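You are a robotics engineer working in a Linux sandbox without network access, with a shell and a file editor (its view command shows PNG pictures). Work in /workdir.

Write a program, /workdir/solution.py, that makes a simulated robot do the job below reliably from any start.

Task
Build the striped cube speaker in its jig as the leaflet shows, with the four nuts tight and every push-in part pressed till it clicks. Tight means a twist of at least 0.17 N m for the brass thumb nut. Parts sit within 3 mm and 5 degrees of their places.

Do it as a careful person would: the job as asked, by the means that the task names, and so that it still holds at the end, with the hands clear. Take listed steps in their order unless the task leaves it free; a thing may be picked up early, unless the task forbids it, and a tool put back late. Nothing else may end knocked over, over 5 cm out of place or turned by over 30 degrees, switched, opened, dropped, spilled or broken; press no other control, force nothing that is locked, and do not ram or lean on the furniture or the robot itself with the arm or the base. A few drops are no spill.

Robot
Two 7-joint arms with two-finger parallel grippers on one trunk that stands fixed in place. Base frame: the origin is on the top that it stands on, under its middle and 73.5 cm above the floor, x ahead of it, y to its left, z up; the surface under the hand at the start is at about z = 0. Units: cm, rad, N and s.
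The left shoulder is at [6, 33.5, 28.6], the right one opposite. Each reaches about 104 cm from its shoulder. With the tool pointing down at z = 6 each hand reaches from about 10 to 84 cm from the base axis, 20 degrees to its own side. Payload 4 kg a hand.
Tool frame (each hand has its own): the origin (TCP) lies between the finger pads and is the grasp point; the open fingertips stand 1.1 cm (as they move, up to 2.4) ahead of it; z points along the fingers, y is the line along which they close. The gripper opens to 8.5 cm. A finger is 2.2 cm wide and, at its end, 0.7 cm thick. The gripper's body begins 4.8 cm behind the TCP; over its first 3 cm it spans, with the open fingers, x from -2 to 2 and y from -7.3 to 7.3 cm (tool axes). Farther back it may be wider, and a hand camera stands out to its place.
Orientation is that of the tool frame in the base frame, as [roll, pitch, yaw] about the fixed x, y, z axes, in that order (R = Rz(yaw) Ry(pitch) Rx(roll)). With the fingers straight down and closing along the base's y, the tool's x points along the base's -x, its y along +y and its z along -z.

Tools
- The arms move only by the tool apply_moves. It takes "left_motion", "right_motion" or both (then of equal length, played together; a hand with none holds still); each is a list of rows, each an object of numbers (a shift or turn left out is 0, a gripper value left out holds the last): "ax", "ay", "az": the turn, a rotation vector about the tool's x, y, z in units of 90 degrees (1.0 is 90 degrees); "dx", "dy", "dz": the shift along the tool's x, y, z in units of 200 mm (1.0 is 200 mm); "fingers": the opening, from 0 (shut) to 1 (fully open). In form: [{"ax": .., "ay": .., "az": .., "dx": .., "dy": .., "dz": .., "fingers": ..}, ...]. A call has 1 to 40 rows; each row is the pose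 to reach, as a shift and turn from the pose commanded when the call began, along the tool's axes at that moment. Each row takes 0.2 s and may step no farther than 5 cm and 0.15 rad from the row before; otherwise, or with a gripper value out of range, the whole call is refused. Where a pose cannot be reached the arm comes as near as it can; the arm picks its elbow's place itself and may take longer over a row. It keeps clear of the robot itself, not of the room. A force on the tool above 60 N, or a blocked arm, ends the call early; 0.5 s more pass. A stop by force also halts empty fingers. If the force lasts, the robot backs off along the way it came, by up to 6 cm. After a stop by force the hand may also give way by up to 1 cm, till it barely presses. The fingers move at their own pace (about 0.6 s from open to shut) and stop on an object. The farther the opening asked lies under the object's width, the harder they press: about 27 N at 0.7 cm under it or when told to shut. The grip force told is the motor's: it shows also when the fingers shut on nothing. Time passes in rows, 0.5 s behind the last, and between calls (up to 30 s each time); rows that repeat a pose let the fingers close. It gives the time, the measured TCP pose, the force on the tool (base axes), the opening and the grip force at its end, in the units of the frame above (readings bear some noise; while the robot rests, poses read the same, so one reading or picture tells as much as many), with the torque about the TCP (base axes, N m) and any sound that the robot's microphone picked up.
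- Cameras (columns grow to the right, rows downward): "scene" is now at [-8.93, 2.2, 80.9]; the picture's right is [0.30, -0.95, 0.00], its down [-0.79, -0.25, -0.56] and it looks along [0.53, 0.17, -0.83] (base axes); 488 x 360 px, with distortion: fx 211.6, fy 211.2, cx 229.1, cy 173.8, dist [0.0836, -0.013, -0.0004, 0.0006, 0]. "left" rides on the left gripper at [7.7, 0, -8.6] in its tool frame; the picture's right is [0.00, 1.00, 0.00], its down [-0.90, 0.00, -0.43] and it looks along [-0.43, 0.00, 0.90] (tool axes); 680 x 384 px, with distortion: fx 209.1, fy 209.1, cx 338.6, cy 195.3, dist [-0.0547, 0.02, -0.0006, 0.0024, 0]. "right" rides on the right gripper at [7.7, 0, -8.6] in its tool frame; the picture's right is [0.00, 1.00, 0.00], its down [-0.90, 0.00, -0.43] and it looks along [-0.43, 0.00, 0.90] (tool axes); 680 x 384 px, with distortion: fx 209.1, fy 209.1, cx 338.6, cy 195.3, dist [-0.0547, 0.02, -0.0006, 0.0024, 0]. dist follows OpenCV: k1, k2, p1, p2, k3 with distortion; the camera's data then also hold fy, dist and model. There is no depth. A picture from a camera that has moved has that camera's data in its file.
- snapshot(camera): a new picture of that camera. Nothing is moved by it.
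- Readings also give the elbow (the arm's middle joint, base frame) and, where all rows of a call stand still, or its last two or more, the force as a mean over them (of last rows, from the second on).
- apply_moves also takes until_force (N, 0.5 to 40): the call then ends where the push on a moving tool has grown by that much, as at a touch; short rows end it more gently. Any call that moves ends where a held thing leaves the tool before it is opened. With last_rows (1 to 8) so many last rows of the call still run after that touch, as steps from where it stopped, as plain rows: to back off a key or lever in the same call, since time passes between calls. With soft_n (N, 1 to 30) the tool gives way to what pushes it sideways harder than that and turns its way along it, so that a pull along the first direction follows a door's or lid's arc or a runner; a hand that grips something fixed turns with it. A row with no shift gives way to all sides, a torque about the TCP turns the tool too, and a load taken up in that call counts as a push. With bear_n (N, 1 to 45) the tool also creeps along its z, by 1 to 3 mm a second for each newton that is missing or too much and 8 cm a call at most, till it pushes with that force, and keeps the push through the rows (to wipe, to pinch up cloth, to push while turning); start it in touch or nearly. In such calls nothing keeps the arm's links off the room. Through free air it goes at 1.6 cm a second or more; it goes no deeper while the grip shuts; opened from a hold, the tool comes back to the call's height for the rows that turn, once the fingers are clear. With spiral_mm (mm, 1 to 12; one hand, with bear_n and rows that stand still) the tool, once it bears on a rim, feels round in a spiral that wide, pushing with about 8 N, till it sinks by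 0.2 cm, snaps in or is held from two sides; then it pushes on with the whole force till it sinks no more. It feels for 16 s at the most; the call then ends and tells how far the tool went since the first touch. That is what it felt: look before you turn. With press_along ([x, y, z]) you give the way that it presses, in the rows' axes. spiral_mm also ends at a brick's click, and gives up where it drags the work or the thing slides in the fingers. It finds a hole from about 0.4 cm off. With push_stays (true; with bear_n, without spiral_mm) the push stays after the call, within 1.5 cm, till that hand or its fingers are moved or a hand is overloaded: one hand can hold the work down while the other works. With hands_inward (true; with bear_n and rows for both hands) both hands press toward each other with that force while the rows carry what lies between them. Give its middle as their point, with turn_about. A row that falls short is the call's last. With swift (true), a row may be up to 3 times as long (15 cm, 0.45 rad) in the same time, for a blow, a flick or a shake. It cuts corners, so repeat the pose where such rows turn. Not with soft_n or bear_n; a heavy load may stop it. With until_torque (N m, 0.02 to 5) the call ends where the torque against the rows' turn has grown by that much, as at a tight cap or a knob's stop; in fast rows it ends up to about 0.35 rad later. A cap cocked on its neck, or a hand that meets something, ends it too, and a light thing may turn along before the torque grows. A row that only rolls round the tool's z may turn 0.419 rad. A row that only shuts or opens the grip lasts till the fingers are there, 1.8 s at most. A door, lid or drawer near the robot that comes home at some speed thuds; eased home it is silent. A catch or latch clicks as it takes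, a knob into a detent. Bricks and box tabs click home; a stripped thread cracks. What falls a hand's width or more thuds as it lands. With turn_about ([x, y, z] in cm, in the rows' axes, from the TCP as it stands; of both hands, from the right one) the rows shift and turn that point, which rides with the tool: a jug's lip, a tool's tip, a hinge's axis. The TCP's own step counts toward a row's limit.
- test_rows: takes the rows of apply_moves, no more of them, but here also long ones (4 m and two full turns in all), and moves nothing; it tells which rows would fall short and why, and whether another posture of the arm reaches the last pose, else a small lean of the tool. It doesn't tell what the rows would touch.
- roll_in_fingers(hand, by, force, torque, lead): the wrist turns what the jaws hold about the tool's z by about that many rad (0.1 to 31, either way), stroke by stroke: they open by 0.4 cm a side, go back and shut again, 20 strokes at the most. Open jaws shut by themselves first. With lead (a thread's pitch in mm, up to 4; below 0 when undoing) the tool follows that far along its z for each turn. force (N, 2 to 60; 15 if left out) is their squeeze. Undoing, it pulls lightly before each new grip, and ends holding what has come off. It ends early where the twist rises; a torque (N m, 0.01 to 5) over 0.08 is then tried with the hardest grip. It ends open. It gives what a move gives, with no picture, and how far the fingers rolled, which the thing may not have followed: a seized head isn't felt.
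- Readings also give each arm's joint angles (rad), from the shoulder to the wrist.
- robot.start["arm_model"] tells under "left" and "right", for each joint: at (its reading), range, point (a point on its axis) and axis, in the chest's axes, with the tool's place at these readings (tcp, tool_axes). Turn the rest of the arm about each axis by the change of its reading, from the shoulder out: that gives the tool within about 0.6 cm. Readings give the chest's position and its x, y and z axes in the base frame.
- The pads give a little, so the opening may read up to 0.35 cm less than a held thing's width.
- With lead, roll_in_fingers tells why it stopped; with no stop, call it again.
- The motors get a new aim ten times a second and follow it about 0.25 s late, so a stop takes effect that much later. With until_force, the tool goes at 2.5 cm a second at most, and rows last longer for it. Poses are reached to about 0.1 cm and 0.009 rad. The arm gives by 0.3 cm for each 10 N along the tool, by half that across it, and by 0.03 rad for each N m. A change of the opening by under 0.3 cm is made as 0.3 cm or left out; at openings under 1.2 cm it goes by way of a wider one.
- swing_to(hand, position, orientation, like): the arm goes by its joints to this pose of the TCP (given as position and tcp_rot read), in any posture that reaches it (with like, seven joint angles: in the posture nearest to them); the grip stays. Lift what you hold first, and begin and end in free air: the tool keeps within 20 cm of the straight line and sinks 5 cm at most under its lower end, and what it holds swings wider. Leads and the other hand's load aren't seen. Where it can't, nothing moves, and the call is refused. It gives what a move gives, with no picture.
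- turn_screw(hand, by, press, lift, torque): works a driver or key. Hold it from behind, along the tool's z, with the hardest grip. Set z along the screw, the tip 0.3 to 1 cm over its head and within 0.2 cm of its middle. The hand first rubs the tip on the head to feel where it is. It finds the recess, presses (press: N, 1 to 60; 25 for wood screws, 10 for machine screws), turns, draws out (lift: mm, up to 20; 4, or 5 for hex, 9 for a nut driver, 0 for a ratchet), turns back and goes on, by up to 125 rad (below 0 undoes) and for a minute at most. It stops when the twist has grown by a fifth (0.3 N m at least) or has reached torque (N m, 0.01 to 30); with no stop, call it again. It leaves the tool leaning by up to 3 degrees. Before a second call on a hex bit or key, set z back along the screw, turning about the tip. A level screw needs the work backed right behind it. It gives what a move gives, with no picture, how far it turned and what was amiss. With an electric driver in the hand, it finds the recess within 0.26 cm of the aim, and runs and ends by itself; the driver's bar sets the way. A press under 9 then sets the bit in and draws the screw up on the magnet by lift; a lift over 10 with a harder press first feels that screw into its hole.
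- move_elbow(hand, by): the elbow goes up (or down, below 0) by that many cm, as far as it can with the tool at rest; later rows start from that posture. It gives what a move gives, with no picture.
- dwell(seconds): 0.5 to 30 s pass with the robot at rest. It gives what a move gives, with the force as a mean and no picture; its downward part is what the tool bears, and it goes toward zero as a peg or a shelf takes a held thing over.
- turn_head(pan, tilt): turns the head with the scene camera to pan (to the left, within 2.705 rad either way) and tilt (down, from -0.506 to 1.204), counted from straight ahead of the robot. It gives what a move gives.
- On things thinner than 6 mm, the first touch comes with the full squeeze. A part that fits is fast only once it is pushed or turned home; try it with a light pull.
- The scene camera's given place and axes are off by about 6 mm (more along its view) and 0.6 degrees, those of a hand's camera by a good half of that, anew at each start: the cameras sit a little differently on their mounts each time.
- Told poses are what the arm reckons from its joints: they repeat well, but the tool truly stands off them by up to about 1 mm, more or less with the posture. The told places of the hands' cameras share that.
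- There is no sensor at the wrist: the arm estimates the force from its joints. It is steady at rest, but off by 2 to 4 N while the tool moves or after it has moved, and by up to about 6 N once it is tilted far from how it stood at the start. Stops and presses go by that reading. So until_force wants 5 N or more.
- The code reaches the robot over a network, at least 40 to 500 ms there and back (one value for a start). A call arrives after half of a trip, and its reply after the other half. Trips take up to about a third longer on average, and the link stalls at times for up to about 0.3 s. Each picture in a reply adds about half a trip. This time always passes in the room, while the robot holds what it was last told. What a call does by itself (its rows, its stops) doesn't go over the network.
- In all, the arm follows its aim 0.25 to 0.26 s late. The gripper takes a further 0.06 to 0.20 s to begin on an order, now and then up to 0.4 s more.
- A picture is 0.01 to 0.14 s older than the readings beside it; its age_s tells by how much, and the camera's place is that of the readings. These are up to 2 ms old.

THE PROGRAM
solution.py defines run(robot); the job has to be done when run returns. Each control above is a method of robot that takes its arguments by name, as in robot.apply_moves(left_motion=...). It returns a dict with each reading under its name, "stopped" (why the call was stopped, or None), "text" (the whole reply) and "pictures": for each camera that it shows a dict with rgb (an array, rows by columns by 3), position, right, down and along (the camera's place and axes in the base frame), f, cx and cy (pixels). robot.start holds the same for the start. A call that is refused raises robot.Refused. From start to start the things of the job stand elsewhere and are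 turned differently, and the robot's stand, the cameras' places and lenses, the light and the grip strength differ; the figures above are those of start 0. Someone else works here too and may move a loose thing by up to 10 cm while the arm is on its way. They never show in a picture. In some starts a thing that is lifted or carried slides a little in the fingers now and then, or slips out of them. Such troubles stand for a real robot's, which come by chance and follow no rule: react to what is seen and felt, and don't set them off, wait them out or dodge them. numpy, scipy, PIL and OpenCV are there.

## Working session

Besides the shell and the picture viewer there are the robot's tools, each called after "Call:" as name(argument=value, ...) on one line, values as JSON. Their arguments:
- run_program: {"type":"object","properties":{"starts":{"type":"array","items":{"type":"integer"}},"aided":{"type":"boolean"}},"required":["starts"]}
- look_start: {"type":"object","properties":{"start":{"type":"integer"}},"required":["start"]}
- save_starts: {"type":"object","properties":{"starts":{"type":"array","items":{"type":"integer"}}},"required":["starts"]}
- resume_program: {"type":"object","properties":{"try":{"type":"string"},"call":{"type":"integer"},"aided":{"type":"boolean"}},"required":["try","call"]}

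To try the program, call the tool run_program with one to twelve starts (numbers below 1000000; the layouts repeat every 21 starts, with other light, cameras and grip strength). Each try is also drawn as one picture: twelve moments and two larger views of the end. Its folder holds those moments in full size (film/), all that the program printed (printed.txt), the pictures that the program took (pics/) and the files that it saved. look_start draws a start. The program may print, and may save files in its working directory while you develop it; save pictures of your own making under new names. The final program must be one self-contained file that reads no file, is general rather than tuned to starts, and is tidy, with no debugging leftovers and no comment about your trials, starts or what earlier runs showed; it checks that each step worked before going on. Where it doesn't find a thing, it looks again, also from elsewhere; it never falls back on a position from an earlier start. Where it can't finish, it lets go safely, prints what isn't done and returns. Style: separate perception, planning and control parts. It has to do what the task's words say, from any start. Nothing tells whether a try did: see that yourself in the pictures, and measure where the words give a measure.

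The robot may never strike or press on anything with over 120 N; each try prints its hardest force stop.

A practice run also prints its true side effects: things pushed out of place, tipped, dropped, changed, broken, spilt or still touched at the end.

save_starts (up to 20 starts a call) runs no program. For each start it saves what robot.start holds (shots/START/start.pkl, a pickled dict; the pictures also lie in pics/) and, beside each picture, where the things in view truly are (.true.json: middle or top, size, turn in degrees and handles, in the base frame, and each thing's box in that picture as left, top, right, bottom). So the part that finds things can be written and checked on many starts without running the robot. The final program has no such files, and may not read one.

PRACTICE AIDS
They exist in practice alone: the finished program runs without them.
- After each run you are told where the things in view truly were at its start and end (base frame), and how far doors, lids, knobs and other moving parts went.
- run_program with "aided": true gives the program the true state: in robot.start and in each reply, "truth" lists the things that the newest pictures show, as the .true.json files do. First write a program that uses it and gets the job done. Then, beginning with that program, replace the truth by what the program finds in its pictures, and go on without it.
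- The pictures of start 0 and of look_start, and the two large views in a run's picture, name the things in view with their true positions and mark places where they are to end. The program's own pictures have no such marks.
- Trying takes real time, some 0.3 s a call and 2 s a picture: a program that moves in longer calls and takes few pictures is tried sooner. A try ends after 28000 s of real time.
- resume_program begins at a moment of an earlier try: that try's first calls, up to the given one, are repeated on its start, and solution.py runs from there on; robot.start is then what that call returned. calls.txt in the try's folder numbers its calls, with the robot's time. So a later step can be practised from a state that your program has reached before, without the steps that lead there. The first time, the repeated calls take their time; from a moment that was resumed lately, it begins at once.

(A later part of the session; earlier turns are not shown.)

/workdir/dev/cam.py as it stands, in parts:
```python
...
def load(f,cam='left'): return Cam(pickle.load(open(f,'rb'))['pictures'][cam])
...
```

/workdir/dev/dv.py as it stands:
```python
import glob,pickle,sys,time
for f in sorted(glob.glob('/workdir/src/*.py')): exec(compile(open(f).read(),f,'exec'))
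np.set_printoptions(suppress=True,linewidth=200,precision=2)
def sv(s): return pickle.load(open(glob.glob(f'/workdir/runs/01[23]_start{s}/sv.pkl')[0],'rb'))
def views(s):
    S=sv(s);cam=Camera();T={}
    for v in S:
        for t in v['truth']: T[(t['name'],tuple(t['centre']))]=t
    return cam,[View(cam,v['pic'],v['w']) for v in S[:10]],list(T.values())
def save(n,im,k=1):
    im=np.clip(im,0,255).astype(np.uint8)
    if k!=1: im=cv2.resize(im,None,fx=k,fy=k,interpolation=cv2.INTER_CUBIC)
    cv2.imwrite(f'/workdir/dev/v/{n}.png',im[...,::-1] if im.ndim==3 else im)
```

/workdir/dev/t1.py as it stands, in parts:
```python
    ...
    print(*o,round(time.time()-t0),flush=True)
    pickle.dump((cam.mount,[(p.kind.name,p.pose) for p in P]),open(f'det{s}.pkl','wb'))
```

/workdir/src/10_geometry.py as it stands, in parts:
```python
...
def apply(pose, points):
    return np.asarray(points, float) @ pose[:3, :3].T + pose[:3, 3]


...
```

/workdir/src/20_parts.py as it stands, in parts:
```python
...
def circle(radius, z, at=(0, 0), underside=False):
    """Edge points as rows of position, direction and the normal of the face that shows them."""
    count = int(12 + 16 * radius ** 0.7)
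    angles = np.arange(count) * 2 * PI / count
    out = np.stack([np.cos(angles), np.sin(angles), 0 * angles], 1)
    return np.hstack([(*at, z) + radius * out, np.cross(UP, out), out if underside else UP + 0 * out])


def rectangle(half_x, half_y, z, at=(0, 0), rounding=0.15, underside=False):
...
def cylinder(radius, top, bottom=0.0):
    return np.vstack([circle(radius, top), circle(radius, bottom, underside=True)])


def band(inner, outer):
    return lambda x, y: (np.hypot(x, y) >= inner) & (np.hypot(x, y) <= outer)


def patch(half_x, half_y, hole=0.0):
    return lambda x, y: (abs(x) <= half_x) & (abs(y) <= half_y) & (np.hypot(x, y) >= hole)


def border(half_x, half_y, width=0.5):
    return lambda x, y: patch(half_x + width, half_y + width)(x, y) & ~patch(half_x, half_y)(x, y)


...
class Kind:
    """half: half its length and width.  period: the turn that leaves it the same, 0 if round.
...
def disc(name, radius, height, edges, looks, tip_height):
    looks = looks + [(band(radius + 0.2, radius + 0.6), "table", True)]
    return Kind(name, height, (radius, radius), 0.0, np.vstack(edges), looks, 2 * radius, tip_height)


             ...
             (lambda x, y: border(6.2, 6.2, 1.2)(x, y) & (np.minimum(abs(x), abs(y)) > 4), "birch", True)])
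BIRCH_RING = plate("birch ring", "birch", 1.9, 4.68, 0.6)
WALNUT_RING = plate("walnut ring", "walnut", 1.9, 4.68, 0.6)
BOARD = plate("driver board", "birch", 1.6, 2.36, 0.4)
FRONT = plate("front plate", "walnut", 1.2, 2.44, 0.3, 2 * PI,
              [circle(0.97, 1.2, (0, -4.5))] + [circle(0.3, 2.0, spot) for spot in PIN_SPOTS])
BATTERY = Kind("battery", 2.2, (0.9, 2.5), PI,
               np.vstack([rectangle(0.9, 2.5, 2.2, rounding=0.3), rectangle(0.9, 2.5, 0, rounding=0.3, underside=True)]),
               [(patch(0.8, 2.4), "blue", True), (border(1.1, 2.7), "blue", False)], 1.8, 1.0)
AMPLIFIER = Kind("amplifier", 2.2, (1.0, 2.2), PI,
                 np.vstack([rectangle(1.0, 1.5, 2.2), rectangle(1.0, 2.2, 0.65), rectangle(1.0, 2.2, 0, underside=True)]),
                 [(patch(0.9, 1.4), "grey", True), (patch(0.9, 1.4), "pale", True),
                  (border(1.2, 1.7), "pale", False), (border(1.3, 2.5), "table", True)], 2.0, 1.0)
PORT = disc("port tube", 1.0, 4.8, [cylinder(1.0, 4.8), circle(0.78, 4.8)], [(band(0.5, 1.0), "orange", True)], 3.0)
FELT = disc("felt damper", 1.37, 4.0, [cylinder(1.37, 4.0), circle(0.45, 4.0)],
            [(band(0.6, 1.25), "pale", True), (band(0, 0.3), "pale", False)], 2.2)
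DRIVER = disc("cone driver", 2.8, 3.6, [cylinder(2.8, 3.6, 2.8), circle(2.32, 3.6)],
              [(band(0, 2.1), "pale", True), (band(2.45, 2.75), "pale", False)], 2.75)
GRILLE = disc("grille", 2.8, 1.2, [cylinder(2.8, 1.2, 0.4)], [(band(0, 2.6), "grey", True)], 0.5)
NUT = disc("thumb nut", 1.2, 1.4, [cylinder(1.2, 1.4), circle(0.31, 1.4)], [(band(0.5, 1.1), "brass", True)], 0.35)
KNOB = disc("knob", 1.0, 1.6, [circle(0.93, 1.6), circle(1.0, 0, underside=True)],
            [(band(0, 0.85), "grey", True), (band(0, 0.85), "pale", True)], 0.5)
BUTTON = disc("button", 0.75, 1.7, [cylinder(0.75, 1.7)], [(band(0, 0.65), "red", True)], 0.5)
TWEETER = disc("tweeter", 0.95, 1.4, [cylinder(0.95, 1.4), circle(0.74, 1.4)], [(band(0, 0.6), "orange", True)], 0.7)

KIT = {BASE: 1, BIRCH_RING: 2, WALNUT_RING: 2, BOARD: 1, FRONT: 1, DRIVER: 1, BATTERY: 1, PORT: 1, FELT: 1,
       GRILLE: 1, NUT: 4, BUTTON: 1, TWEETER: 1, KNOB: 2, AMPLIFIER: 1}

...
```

View /workdir/dev/v/a.png

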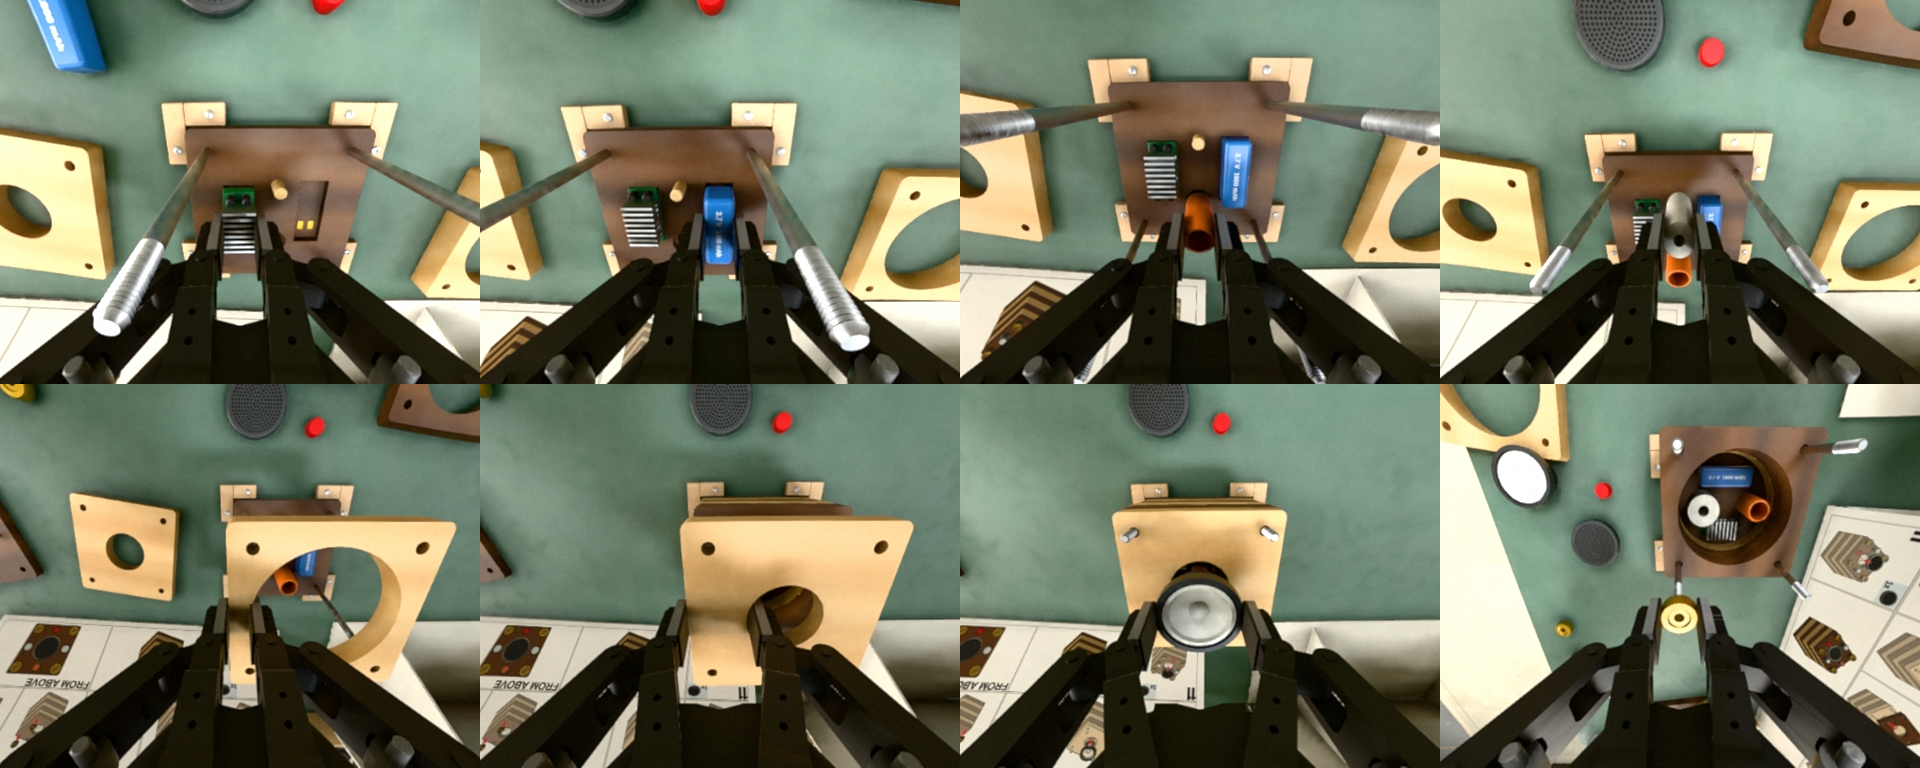

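```bash
cd /workdir && python - <<'EOF'
import re
s=open('src/20_parts.py').read()
a=s.index('BATTERY = Kind');b=s.index('KIT = {')
s=s[:a]+'''BATTERY = Kind("battery", 2.2, (0.9, 2.5), PI,
               np.vstack([rectangle(0.82, 2.42, 2.13, rounding=0.3), rectangle(0.85, 2.45, 0.1, rounding=0.3, underside=True)]),
               [(patch(0.8, 2.4), "blue", True), (border(1.1, 2.7), "blue", False)], 1.8, 1.0)
AMPLIFIER = Kind("amplifier", 2.2, (1.0, 2.2), PI,
                 np.vstack([rectangle(1.0, 1.5, 2.2), rectangle(1.0, 2.2, 0.65, underside=True),
                            rectangle(1.0, 2.2, 0, underside=True)]),
                 [(patch(0.9, 1.4), "grey", True), (patch(0.9, 1.4), "pale", True),
                  (border(1.2, 1.7), "pale", False), (border(1.3, 2.5), "table", True)], 2.0, 1.0)
PORT = disc("port tube", 1.0, 4.8, [cylinder(1.0, 4.8), circle(0.78, 4.8)], [(band(0.5, 1.0), "orange", True)], 3.0)
FELT = disc("felt damper", 1.37, 4.0, [cylinder(1.37, 4.0), circle(0.47, 4.0)],
            [(band(0.6, 1.25), "pale", True), (band(0, 0.3), "pale", False)], 2.2)
DRIVER = disc("cone driver", 2.8, 3.6, [cylinder(2.8, 3.6, 2.8), circle(2.31, 3.52)],
              [(band(0, 2.1), "pale", True), (band(2.45, 2.75), "pale", False)], 2.75)
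GRILLE = disc("grille", 2.8, 1.2, [circle(2.78, 1.15)], [(band(0, 2.6), "grey", True)], 0.5)
NUT = disc("thumb nut", 1.2, 1.4, [cylinder(1.14, 1.38, 0.35), circle(0.3, 1.36)], [(band(0.5, 1.1), "brass", True)], 0.35)
KNOB = disc("knob", 1.0, 1.6, [circle(0.93, 1.6)], [(band(0, 0.85), "grey", True), (band(0, 0.85), "pale", True)], 0.5)
BUTTON = disc("button", 0.8, 1.3, [circle(0.74, 1.29), circle(0.8, 0.04, underside=True)], [(band(0, 0.65), "red", True)], 0.4)
TWEETER = disc("tweeter", 0.95, 1.4, [circle(0.76, 1.36), circle(0.93, 0.02, underside=True)],
               [(band(0, 0.6), "orange", True)], 0.7)

'''+s[b:]
open('src/20_parts.py','w').write(s)
EOF
cd dev && (python t1.py 0 1 2 3 4 5 6 7 8 9 > o1.txt & python t1.py 10 11 12 13 14 15 16 17 18 19 > o2.txt; wait); cat o1.txt o2.txt | sed 's/.*|//' 
cat > t8.py <<'EOF'
from dv import *
KN={k.name:k for k in KIT};ims=[]
col={'base':(90,60,40),'birch ring':(230,200,120),'walnut ring':(120,70,40),'driver board':(230,200,120),'front plate':(160,80,60),'battery':(0,80,255),'amplifier':(150,150,150),'port tube':(255,120,0),'felt damper':(255,255,255),'cone driver':(220,220,255),'thumb nut':(255,220,0),'tweeter':(200,100,50),'knob':(190,190,190),'button':(255,0,0),'grille':(20,20,20)}
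for s in range(20):
    m,P=pickle.load(open(f'det{s}.pkl','rb'));im=np.full((180,450,3),(70,120,90),np.uint8);px=lambda p:(int(p[0]*4),int((42-p[1])*4))
    for n,p in P:
        k=KN[n]
        if k.period: cv2.fillPoly(im,[np.array([px(q) for q in apply(p,[[k.half[0]*a,k.half[1]*b,0] for a,b in((1,1),(1,-1),(-1,-1),(-1,1))])])],col[n])
        else: cv2.circle(im,px(p[:2,3]),int(k.radius*4),col[n],-1)
        if k.hole: cv2.circle(im,px(p[:2,3]),int(k.hole*4),(70,120,90),-1)
    for r in (4.6,24.3,72.1,81.4): cv2.circle(im,px((6,33.5)),int(r*4),(255,255,255),1)
    cv2.putText(im,str(s),(2,175),0,.6,(255,255,0),1);im[-2:]=0;im[:,-2:]=0;ims.append(im)
save('a',np.vstack([np.hstack(ims[i:i+4]) for i in range(0,20,4)]))
EOF
python t8.py
```

```text
 cone 0.78 batt 0.73 port 0.40 felt 0.67 gril 0.65 thum 0.76 butt 0.41 twee 0.77 knob 0.90 ampl 0.49 18
 cone 0.79 batt 0.76 port 0.44 felt 0.66 gril 0.72 thum 0.74 butt 0.54 twee 0.63 knob 0.96 ampl 0.50 21
 cone 0.83 batt 0.73 port 0.41 felt 0.59 gril 0.59 thum 0.80 butt 0.57 twee 0.52 knob 0.49 ampl 0.39 16
 cone 0.81 batt 0.68 port 0.37 felt 0.62 gril 0.66 thum 0.64 butt 0.56 twee 0.40 BAD knob 0.94 ampl 0.44 14
 cone 0.82 batt 0.74 port 0.45 felt 0.56 gril 0.66 thum 0.74 butt 0.56 twee 0.77 knob 0.92 ampl 0.50 12
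 cone 0.79 batt 0.77 port 0.40 felt 0.76 gril 0.72 thum 0.72 butt 0.32 twee 0.61 knob 0.97 ampl 0.51 10
 cone 0.86 batt 0.76 port 0.45 felt 0.70 gril 0.67 thum 0.78 butt 0.65 twee 0.57 knob 0.97 ampl 0.21 10
 cone 0.72 batt 0.77 port 0.38 felt 0.68 gril 0.69 thum 0.75 butt 0.53 twee 0.63 knob 0.97 ampl 0.53 10
 cone 0.77 batt 0.73 port 0.32 felt 0.57 gril 0.64 thum 0.64 butt 0.51 twee 0.57 knob 0.54 ampl 0.39 10
 cone 0.64 batt 0.60 port 0.28 felt 0.47 gril 0.61 thum 0.65 butt 0.41 twee 0.63 BAD knob 0.86 ampl 0.30 10
 cone 0.82 batt 0.74 port 0.44 felt 0.57 gril 0.78 thum 0.56 butt 0.60 twee 0.76 knob 0.56 MISS ampl 0.43 20
 cone 0.83 batt 0.72 port 0.41 felt 0.54 gril 0.63 thum 0.66 butt 0.54 twee 0.28 knob 0.84 ampl 0.50 18
 cone 0.78 batt 0.75 port 0.38 felt 0.57 gril 0.59 thum 0.71 butt 0.46 twee 0.53 knob 0.89 ampl 0.51 16
 cone 0.74 batt 0.75 port 0.38 felt 0.70 gril 0.59 thum 0.75 butt 0.45 twee 0.60 knob 0.96 ampl 0.27 14
 cone 0.79 batt 0.71 port 0.41 felt 0.65 gril 0.70 thum 0.68 butt 0.54 twee 0.50 BAD knob 0.97 MISS ampl 0.43 12
 cone 0.81 batt 0.75 port 0.42 felt 0.72 gril 0.67 thum 0.79 butt 0.57 twee 0.61 knob 0.91 ampl 0.35 10
 cone 0.75 batt 0.71 port 0.38 felt 0.75 gril 0.61 thum 0.74 butt 0.49 twee 0.69 knob 0.82 ampl 0.36 10
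 cone 0.82 batt 0.65 port 0.46 felt 0.66 gril 0.66 thum 0.67 butt 0.55 twee 0.70 knob 0.92 ampl 0.37 10
 cone 0.76 batt 0.38 port 0.45 felt 0.76 gril 0.74 thum 0.72 butt 0.64 twee 0.51 knob 0.98 ampl 0.37 10
 cone 0.61 batt 0.69 port 0.46 felt 0.70 gril 0.55 thum 0.76 butt 0.56 twee 0.57 knob 0.89 ampl 0.26 10
```

View /workdir/dev/v/a.png

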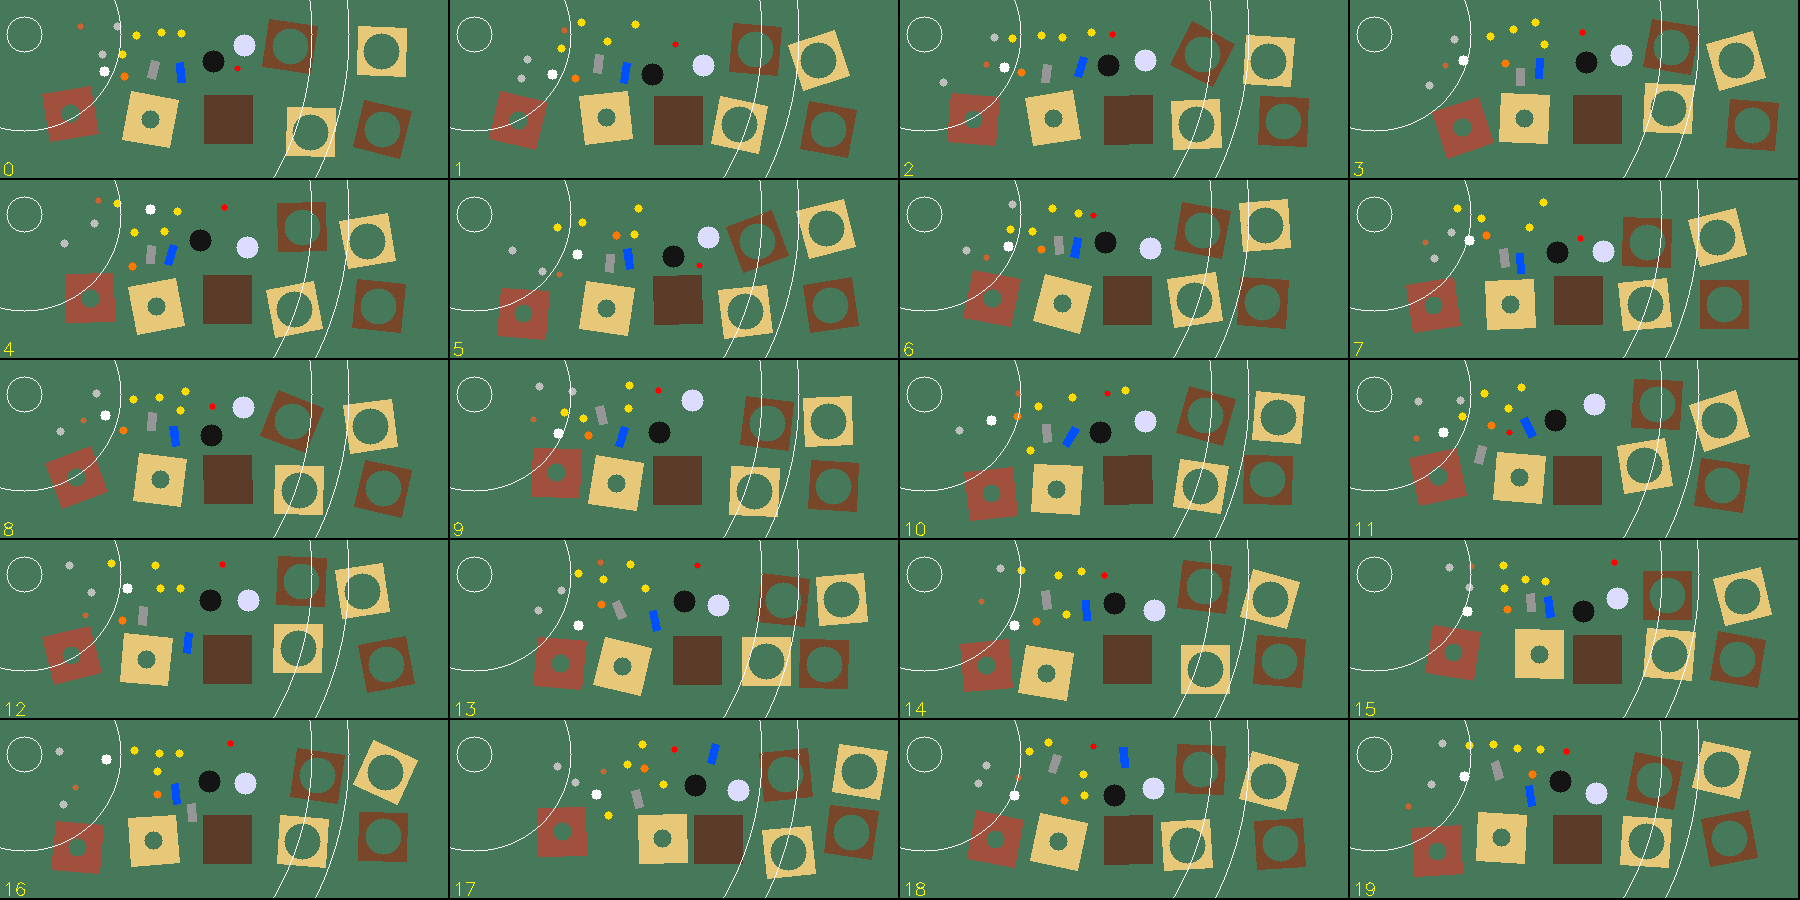

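```bash
cd /workdir && ls runs/013_start17 runs/013_start17/film && python -c "
from PIL import Image;import glob
for f in sorted(glob.glob('runs/013_start17/film/*')): print(f,Image.open(f).size)" | head -20; cd dev; cat > t9.py <<'EOF'
from dv import *
ims=[cv2.resize(sv(s)[10]['pic']['rgb'][60:300,170:410],None,fx=2,fy=2,interpolation=cv2.INTER_CUBIC) for s in (0,1,3,9,11,13,17,19)]
save('a',np.vstack([np.hstack(ims[:4]),np.hstack(ims[4:])]).astype(float))
EOF
python t9.py
```

```text
runs/013_start17:
calls.txt
film
film.png
pics
printed.txt
solution.py
sv.pkl

runs/013_start17/film:
00_0s.png
01_11s.png
02_11s.png
03_17s.png
04_24s.png
05_32s.png
06_32s.png
07_39s.png
08_46s.png
09_47s.png
10_47s.png
11_47s.png
runs/013_start17/film/00_0s.png (640, 400)
runs/013_start17/film/01_11s.png (640, 400)
runs/013_start17/film/02_11s.png (640, 400)
runs/013_start17/film/03_17s.png (640, 400)
runs/013_start17/film/04_24s.png (640, 400)
runs/013_start17/film/05_32s.png (640, 400)
runs/013_start17/film/06_32s.png (640, 400)
runs/013_start17/film/07_39s.png (640, 400)
runs/013_start17/film/08_46s.png (640, 400)
runs/013_start17/film/09_47s.png (640, 400)
runs/013_start17/film/10_47s.png (640, 400)
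runs/013_start17/film/11_47s.png (640, 400)
```

View /workdir/dev/v/a.png

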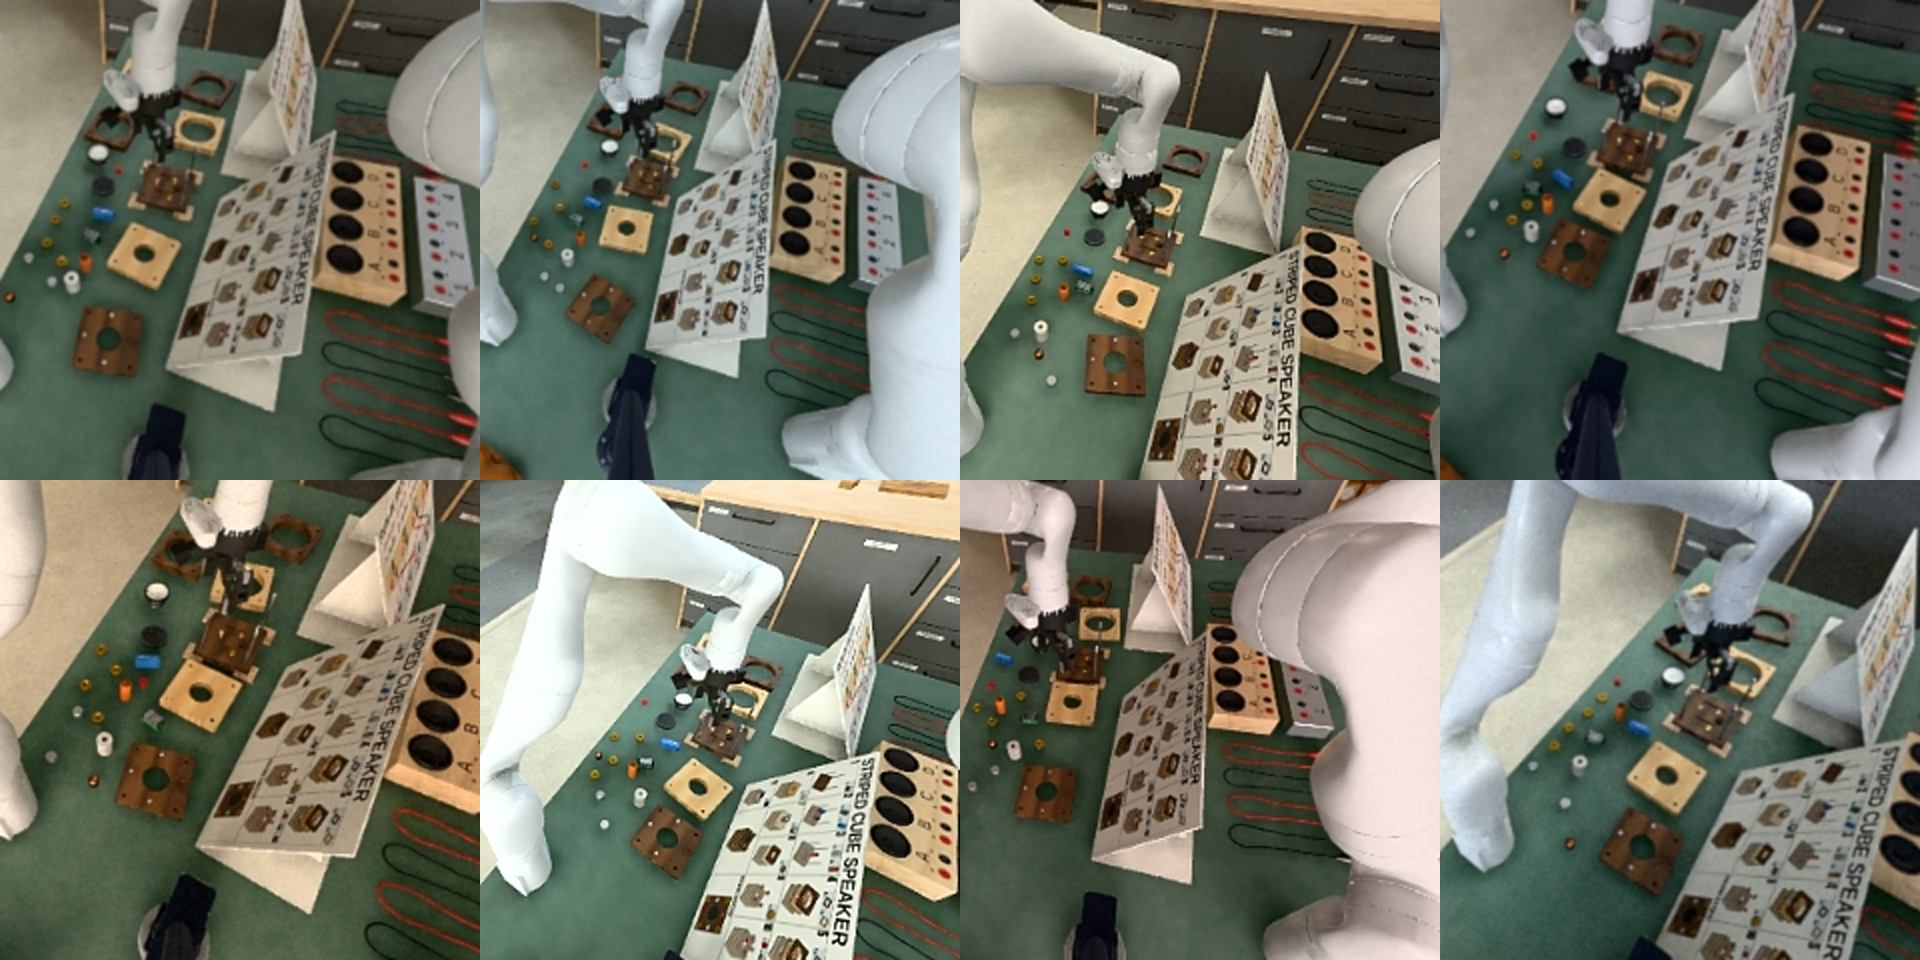

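```bash
cd /workdir/dev; cat > t9.py <<'EOF'
from dv import *
def proj(p,X):
    R=np.array([p['right'],p['down'],p['along']]);K=np.array([[p['f'],0,p['cx']],[0,p['fy'],p['cy']],[0,0,1]])
    return cv2.projectPoints(np.array(X,float),cv2.Rodrigues(R)[0],-R@p['position'],K,np.array(p['dist']))[0][:,0]
ims=[]
for s in range(20):
    p=sv(s)[10]['pic'];c=proj(p,[[75,0,15]])[0].astype(int);k=3
    im=cv2.resize(p['rgb'][max(0,c[1]-70):max(0,c[1]-70)+140,c[0]-60:c[0]+60],None,fx=k,fy=k,interpolation=cv2.INTER_CUBIC);o=np.array([c[0]-60,max(0,c[1]-70)])
    for y,col in((0,(255,0,255)),(-5,(0,0,255))):
        for x in range(50,111,10): cv2.circle(im,tuple(((proj(p,[[x,y,26]])[0]-o+.5)*k).astype(int).tolist()),2 if x!=70 else 4,col,-1)
    for x in range(50,111,10): cv2.circle(im,tuple(((proj(p,[[x,0,0]])[0]-o+.5)*k).astype(int).tolist()),2 if x!=70 else 4,(255,0,0),-1)
    cv2.putText(im,str(s),(2,20),0,.7,(255,255,0),2);ims.append(im)
save('a',np.vstack([np.hstack(ims[i:i+5]) for i in range(0,20,5)]).astype(float))
EOF
python t9.py
```

```text
(no output)
```

View /workdir/dev/v/a.png

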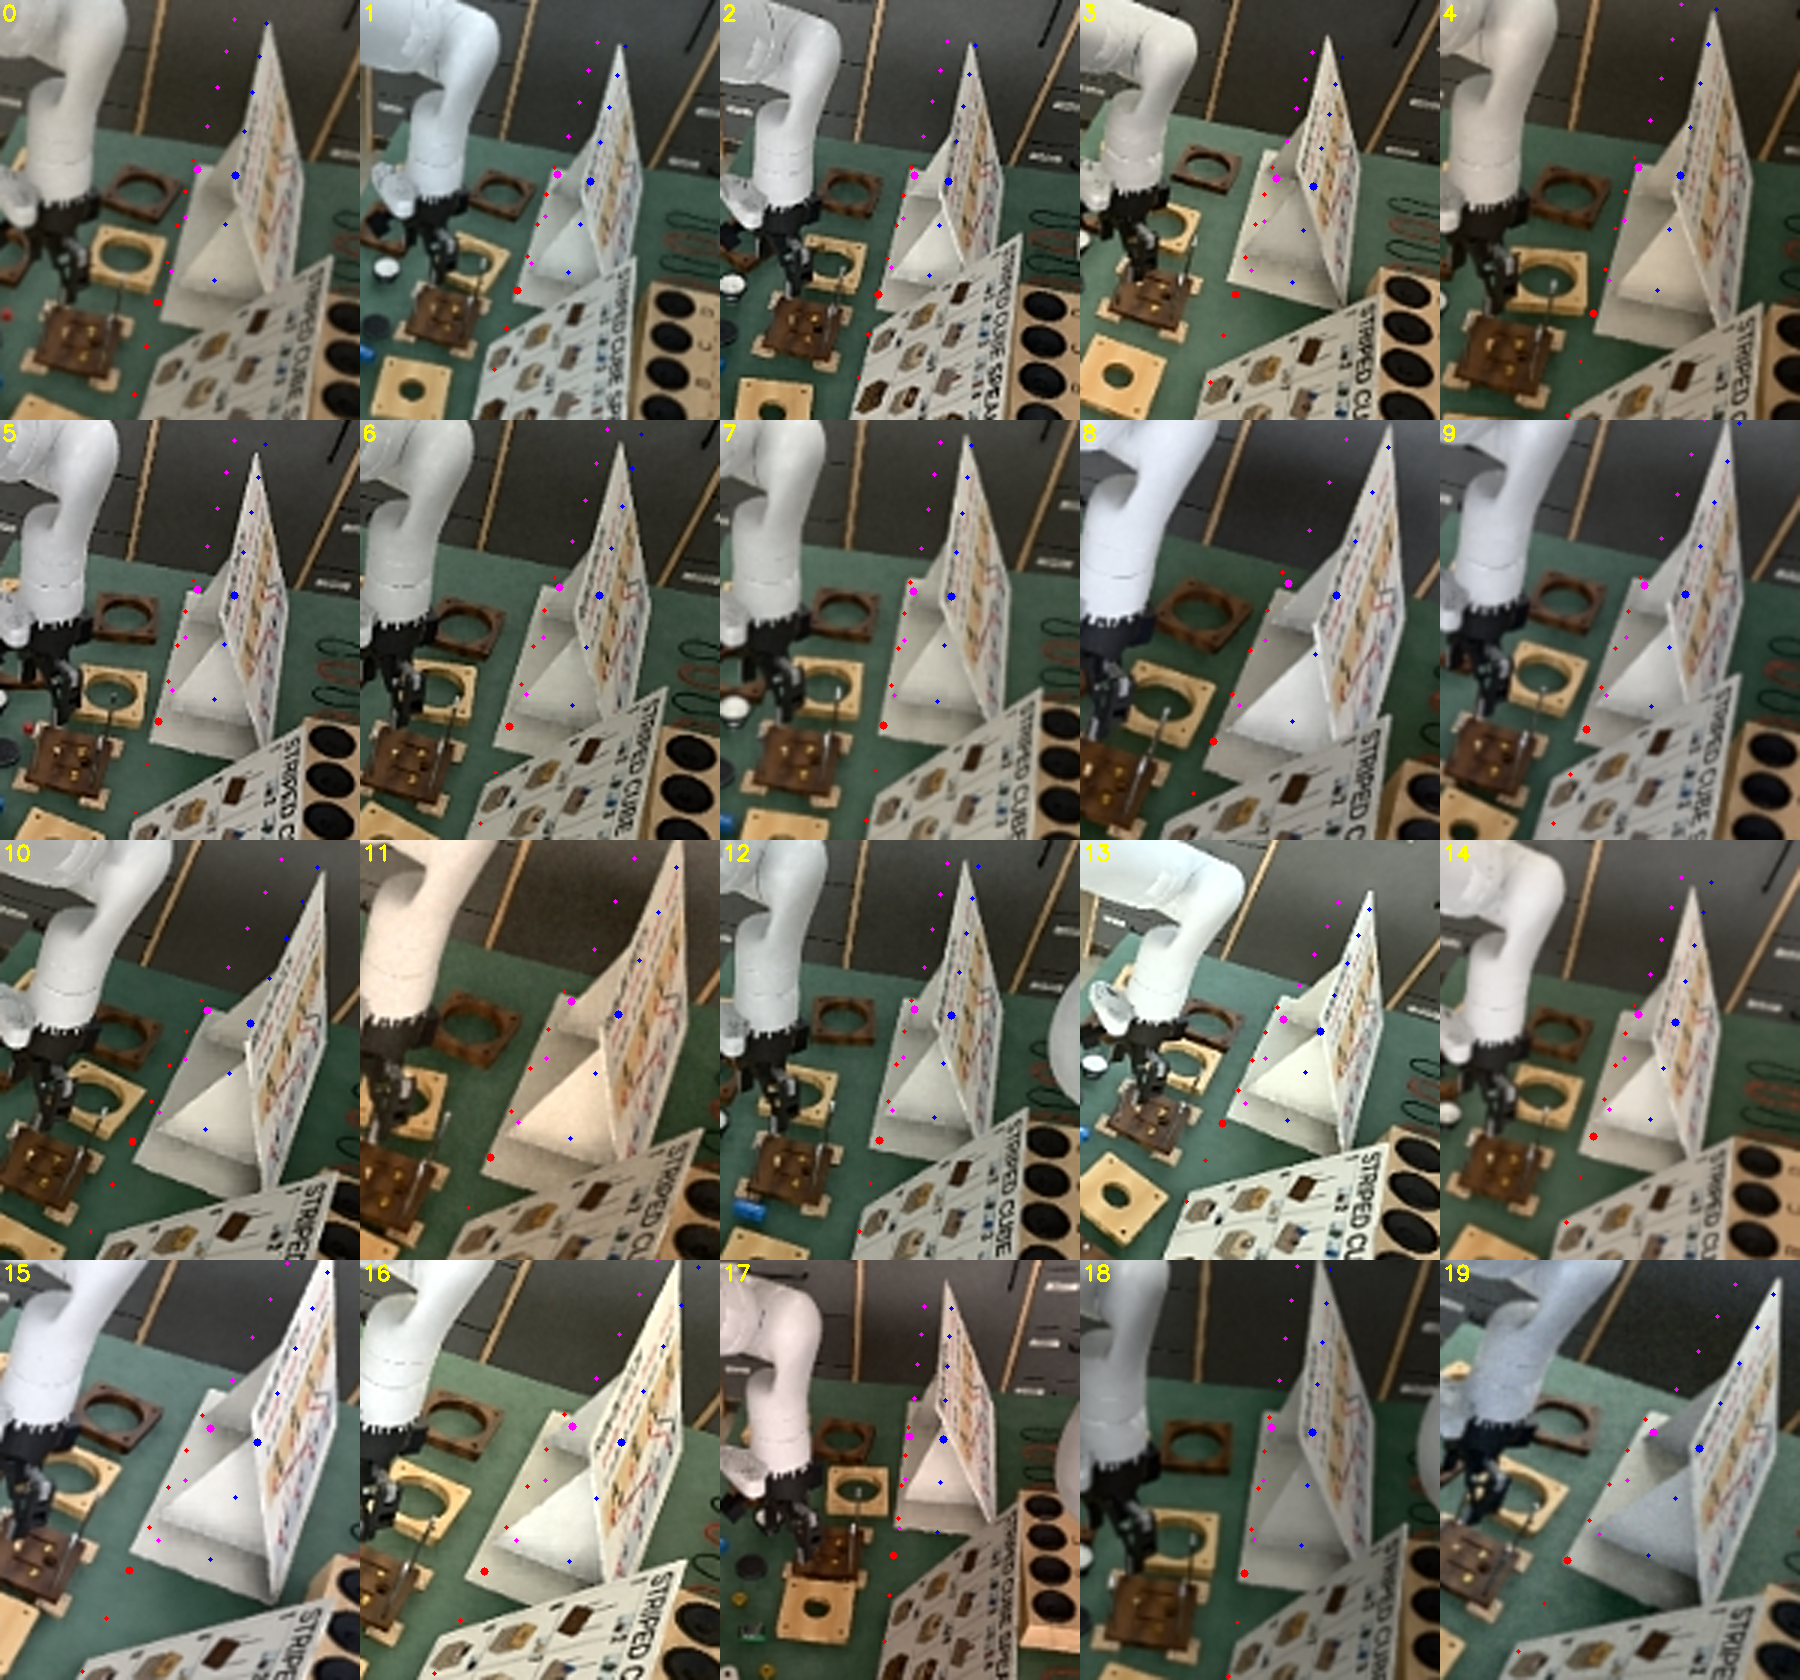

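```bash
cd /workdir
grep -n -A6 '^press' runs/006_start0/printed.txt | cut -c1-420 | head -34; python - <<'EOF'
import pickle
r=pickle.load(open('/workdir/shots/0/start.pkl','rb'))
print([k for k in r]); print(r['arm_model']['left']['range'], r['arm_model']['left']['point'][:2])
EOF
```

```text
22:press [0] -> [54.37 12.01  4.6 ] [3.112, 0.01, 1.566] None [0.431, 0.791, 0.038, 1.585, -0.037, 0.737, -1.943] F [-4.3, -2.0, 9.9] w 2.01 27.3 47.7
23-   >> {'stopped': None, 'time': 47.7, 'left_position': [54.37, 12.01, 4.6], 'left_contact_force': [-4.3, -2.0, 9.9], 'left_mean force': [-1.13, -0.79, 7.44], 'left_torque': [-0.06, 0.0, -0.17], 'left_opening': 2.01, 'left_grasp_force': 27.3, "left joints allow a turn about the tool's z of": [5.934, -1.92], 'the left tool went since the first touch': [-0.03, 0.07, 0.0]}
24-   >> []
25-grip [2.8] -> [54.34 12.02  4.61] [3.112, 0.008, 1.566] None [0.433, 0.791, 0.04, 1.585, -0.038, 0.737, -1.943] F [-0.4, 0.3, -0.7] w 2.81 0.0 50.0
26-go [54.4  12.03 18.  ] -> [54.32 12.28 17.54] [3.103, 0.007, 1.566] None [0.449, 0.597, 0.068, 1.468, -0.035, 1.038, -1.941] F [0.4, -0.2, -0.6] w 2.81 0.0 51.5
27-   truth [([54.4, 12.1, 2.2], 180.0, 0)]
28-go [45.08 23.83 18.  ] -> [45.15 23.83 17.97] [3.14, -0.004, 1.653] None [0.312, 0.365, 0.11, 1.854, -0.045, 0.925, -1.836] F [0.8, -1.4, 0.2] w 3.2 0.2 53.4
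--
42:press [0] -> [59.45 12.06  4.52] [3.112, 0.002, 1.571] stopped in row 5 (left hand): it sank and bears again, or is held from two sides; the commanded pose is now the measured one [0.424, 0.874, 0.087, 1.391, -0.077, 0.852, -1.89] F [1.2, 0.6, 0.7] w 1.8 26.2 75.9
43-   >> {'stopped': 'stopped in row 5 (left hand): it sank and bears again, or is held from two sides; the commanded pose is now the measured one', 'time': 75.9, 'left_position': [59.45, 12.06, 4.52], 'left_contact_force': [1.2, 0.6, 0.7], 'left_mean force': [0.3, 0.86, 7.23], 'left_torque': [-0.16, 0.17, -0.13], 'left_opening': 1.8, 'left_grasp_force': 26.2, "left joints allow a turn about the tool's z of": [5.76, 
44-   >> []
45-grip [2.6] -> [59.44 12.06  4.51] [3.112, 0.002, 1.571] None [0.424, 0.874, 0.087, 1.391, -0.077, 0.852, -1.89] F [0.1, 0.4, 0.3] w 2.6 0.1 77.3
46-go [59.6  12.03 18.  ] -> [59.5  12.06 18.03] [3.11, 0.002, 1.571] None [0.436, 0.705, 0.113, 1.248, -0.072, 1.162, -1.895] F [0.5, 0.1, -1.4] w 2.6 0.1 78.9
47-   truth [([59.5, 12.0, 2.1], -180.0, 0)]
48-go [40 24 18] -> [40.12 23.94 17.96] [3.112, 0.002, 1.571] None [0.375, 0.25, 0.14, 2.03, -0.038, 0.834, -1.785] F [0.3, -0.3, -0.4] w 2.6 0.0 81.9
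--
65:press [0] -> [56.95  9.37  6.44] [-3.137, 0.002, 1.572] stopped in row 5 (left hand): it sank and bears again, or is held from two sides; the commanded pose is now the measured one [0.517, 0.843, 0.159, 1.389, -0.155, 0.925, -1.89] F [1.0, -0.2, 1.0] w 2.01 26.9 103.9
66-   >> {'stopped': 'stopped in row 5 (left hand): it sank and bears again, or is held from two sides; the commanded pose is now the measured one', 'time': 103.9, 'left_position': [56.95, 9.37, 6.44], 'left_contact_force': [1.0, -0.2, 1.0], 'left_mean force': [-1.69, 1.36, 9.36], 'left_torque': [0.11, 0.15, -0.02], 'left_opening': 2.01, 'left_grasp_force': 26.9, "left joints allow a turn about the tool's z of": [5.7
67-   >> []
68-grip [2.8] -> [56.95  9.36  6.43] [-3.135, 0.002, 1.572] None [0.517, 0.843, 0.159, 1.389, -0.155, 0.925, -1.89] F [0.7, -0.5, 0.6] w 2.81 0.1 105.3
69-go [57.    9.43 18.  ] -> [57.07  9.44 18.04] [-3.138, 0.002, 1.572] None [0.527, 0.703, 0.188, 1.257, -0.134, 1.197, -1.906] F [0.7, -0.6, 0.0] w 2.81 0.1 106.6
70-   truth [([56.9, 9.4, 3.4], -96.0, 0)]
71-go [40 24 20] -> [39.91 24.02 20.01] [-3.138, 0.005, 1.573] None [0.438, 0.232, 0.229, 1.976, -0.072, 0.944, -1.747] F [1.4, -0.3, -1.3] w 2.81 0.0 108.8
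--
86:press [0] -> [56.74 14.37  8.02] [3.108, 0.004, 1.568] stopped in row 5 (left hand): it sank and bears again, or is held from two sides; the commanded pose is now the measured one [-2.182, -1.325, -1.548, 1.484, -1.349, 1.588, -1.038] F [2.1, -0.5, 0.2] w 1.89 26.3 140.4
87-   >> {'stopped': 'stopped in row 5 (left hand): it sank and bears again, or is held from two sides; the commanded pose is now the measured one', 'time': 140.4, 'left_position': [56.74, 14.37, 8.02], 'left_contact_force': [2.1, -0.5, 0.2], 'left_mean force': [0.36, 1.53, 7.65], 'left_torque': [-0.09, 0.06, -0.05], 'left_opening': 1.89, 'left_grasp_force': 26.3, "left joints allow a turn about the tool's z of": [4.
88-   >> []
89-grip [3.5] -> [56.71 14.38  7.99] [3.109, 0.005, 1.569] None [-2.18, -1.326, -1.548, 1.485, -1.349, 1.587, -1.037] F [1.4, -0.3, -0.8] w 3.52 0.0 141.8
90-go [57.   14.33 18.  ] -> [57.05 14.39 17.99] [3.107, 0.005, 1.569] None [-2.201, -1.176, -1.471, 1.356, -1.22, 1.714, -1.105] F [0.3, 0.1, -1.4] w 3.52 0.2 143.2
91-   truth [([56.9, 14.3, 3.6], -99.0, 0)]
['stopped', 'text', 'time', 'left_position', 'left_tcp_rot', 'left_contact_force', 'left_torque', 'left_opening', 'left_grasp_force', 'left_joint angles', 'left_elbow', 'right_position', 'right_tcp_rot', 'right_contact_force', 'right_torque', 'right_opening', 'right_grasp_force', 'right_joint angles', 'right_elbow', 'chest position', 'chest axes', 'head pan, tilt', 'pictures', 'arm_model']
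[[-3.05433, 3.05433], [-2.19911, 2.19911], [-3.05433, 3.05433], [0.03491, 2.53073], [-3.05433, 3.05433], [-2.04204, 2.04204], [-3.05433, 3.05433]] [[6.0, 33.0, -12.83], [5.97, 33.54, 0.0]]
```

```bash
cd /workdir; tail -22 runs/010_start0/printed.txt | cut -c1-520; tail -25 runs/010_start0/solution.py; tail -12 runs/010_start0/calls.txt | cut -c1-200
```

```text
left_mean force: [0.46, -2.05, 0.5]
left_torque: [0.21, 0.15, 0.04]
left_opening: 0.0
left_grasp_force: 21.1
left_joint angles: [0.047, 0.63, -0.468, 1.571, 0.321, 1.016, 0.098]
left_elbow: [30.6, 32.4, 62.71]
right_position: [34.96, -35.0, 42.0]
right_tcp_rot: [-3.141, 0.0, -1.571]
right_contact_force: [-0.2, 0.8, -0.4]
right_mean force: [-0.3, 0.88, -0.43]
right_torque: [-0.17, -0.04, -0.02]
right_opening: 8.52
right_grasp_force: 0.1
right_joint angles: [-0.044, -0.056, 0.028, 1.55, 0.0, 1.648, -1.499]
right_elbow: [3.7, -33.39, 70.61]
chest position: [0.01, -0.0, 28.59]
chest axes: [[1.0, 0.0, 0.0], [0.0, 1.0, 0.0], [0.0, 0.0, 1.0]]
head pan, tilt: [0.302, 0.981]
fingers rolled: 0.0
strokes: 0
stopped: the jaws are shut, and hold nothing
   truth [([57.8, 11.9, 4.8], -180.0, 4), ([57.7, 11.9, 6.7], 180.0, 4), ([17.0, 15.0, 1.0], -170.0, 0), ([50.2, 16.9, 1.4], -146.0, 180), ([40.3, 33.7, 0.7], -179.0, 0), ([34.0, 33.1, 0.7], -164.0, 0), ([30.6, 28.3, 0.7], -175.0, 0)]
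def press(L,**kw):
    L.last=L.r.apply_moves(left_motion=[{}]*kw.pop('n',5),**kw);L.log('press',[0]);extra(L.last)
AM={'left': {'at': [-0.05655, 0.35029, 0.52185, 1.39469, -0.17279, 1.44234, -2.5672], 'range': [[-3.05433, 3.05433], [-2.19911, 2.19911], [-3.05433, 3.05433], [0.03491, 2.53073], [-3.05433, 3.05433], [-2.04204, 2.04204], [-3.05433, 3.05433]], 'point': [[6.0, 33.0, -12.83], [5.97, 33.54, 0.0], [13.14, 34.58, 19.76], [20.68, 34.45, 39.42], [38.36, 45.15, 36.63], [47.19, 50.84, 35.27], [47.19, 50.83, 18.52]], 'axis': [[0.0, 0.0, -1.0], [-0.0565, 0.9984, 0.0], [0.3426, 0.0194, 0.9393], [-0.5164, 0.8391, 0.171], [0.8327, 0.5387, -0.1284], [-0.5431, 0.8397, 0.0005], [-0.0006, 0.0003, -1.0]], 'slides': [False, False, False, False, False, False, False], 'tcp': [47.19, 50.83, 4.32], 'tool_axes': [[-1.0, 0.0003, 0.0006], [0.0003, 1.0, 0.0003], [-0.0006, 0.0003, -1.0]]}, 'right': {'at': [0.75206, 0.35989, -0.03508, 1.54968, 0.01344, 1.2322, 2.35183], 'range': [[-3.05433, 3.05433], [-2.19911, 2.19911], [-3.05433, 3.05433], [0.03491, 2.53073], [-3.05433, 3.05433], [-2.04204, 2.04204], [-3.05433, 3.05433]], 'point': [[6.0, -33.0, -12.83], [6.37, -33.39, 0.0], [12.21, -28.8, 19.69], [17.17, -23.29, 39.39], [30.57, -8.88, 32.48], [37.59, -1.78, 28.96], [37.59, -1.77, 12.22]], 'axis': [[0.0, 0.0, 1.0], [-0.6832, 0.7303, 0.0], [-0.2571, -0.2405, -0.936], [-0.7067, 0.7074, 0.0123], [-0.6644, -0.6695, 0.3321], [-0.7099, 0.7043, -0.0004], [-0.0003, 0.0002, 1.0]], 'slides': [False, False, False, False, False, False, False], 'tcp': [37.59, -1.77, -1.99], 'tool_axes': [[-1.0, 0.0003, -0.0003], [0.0003, 1.0, -0.0002], [0.0003, -0.0002, -1.0]]}}
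J=np.array([56.96,11.95])
def run(robot):
    robot.start.setdefault('arm_model',AM)
    L=H(robot,'left')
    for F in (10,20,28): press(L,bear_n=F,n=6)
    grip(L,6.4);L.go(L.p+[0,0,7]);truth(L.snap('drv_after'),'cone')
    a=np.radians(9.4);depth=.9;w=3.6;off=np.array([0,-4.2,0]);g=np.array([17.58,13.51,0])+Rz(a)@off
    L.go([40,10,19],down(-pi));L.go([g[0]+3,g[1],19],down(-pi+a)); L.go([g[0],g[1],10],f=(w+1.4)/8.5)
    zt=1.2-depth+tip(w)
    exact(L,[g[0],g[1],zt],down(-pi+a),'f_pre');grip(L,0);true_pose(L,'f_held');L.go([g[0],g[1],zt+2],step=1);L.go([g[0]+2,g[1],19])
    t=np.r_[J,0]+off
    L.go([t[0],t[1],19],down(-pi));exact(L,[t[0],t[1],13.3+zt],down(-pi),'f_hover',3);truth(L.last,'front')
    L.go([t[0],t[1],12.0+zt],until_force=7,step=.5);extra(L.last);true_pose(L,'f_on')
    L.go([t[0],t[1],10.6+zt],until_force=7,step=.5);extra(L.last);true_pose(L,'f_down');truth(L.snap('t'),'front')
    grip(L,w+.9);extra(L.last);L.go([t[0],t[1],20]);truth(L.snap('f_after'),'front')
    L.go([45.4,33.5,19],down(-pi))
    pick(L,45.42,33.53,-pi,2.4,.35,'n1',up=19)
    zt=.35+tip(2.4); t=J+[-4.6,4.6]
    L.go([t[0],t[1],19]);exact(L,[t[0],t[1],13.3+zt],down(-pi),'n1_hover',3);truth(L.last,'nut')
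    L.go([t[0],t[1],12.0+zt],until_force=6,step=.3);extra(L.last);true_pose(L,'n1_on');truth(L.snap('t'),'nut')
    for i in range(3):
        L.last=robot.roll_in_fingers(hand='left',by=20.,force=15.,torque=.25,lead=1.0);L.log('roll',[0]);extra(L.last);print(L.last['text']);truth(L.snap(f'n1_roll{i}'),'nut')
327 470.1 s snapshot
328 471.3 s apply_moves
329 471.5 s snapshot
330 473.1 s apply_moves
331 473.3 s snapshot
332 473.6 s snapshot
333 496.5 s roll_in_fingers
334 496.7 s snapshot
335 499.0 s roll_in_fingers
336 499.2 s snapshot
337 501.5 s roll_in_fingers
338 501.7 s snapshot
```

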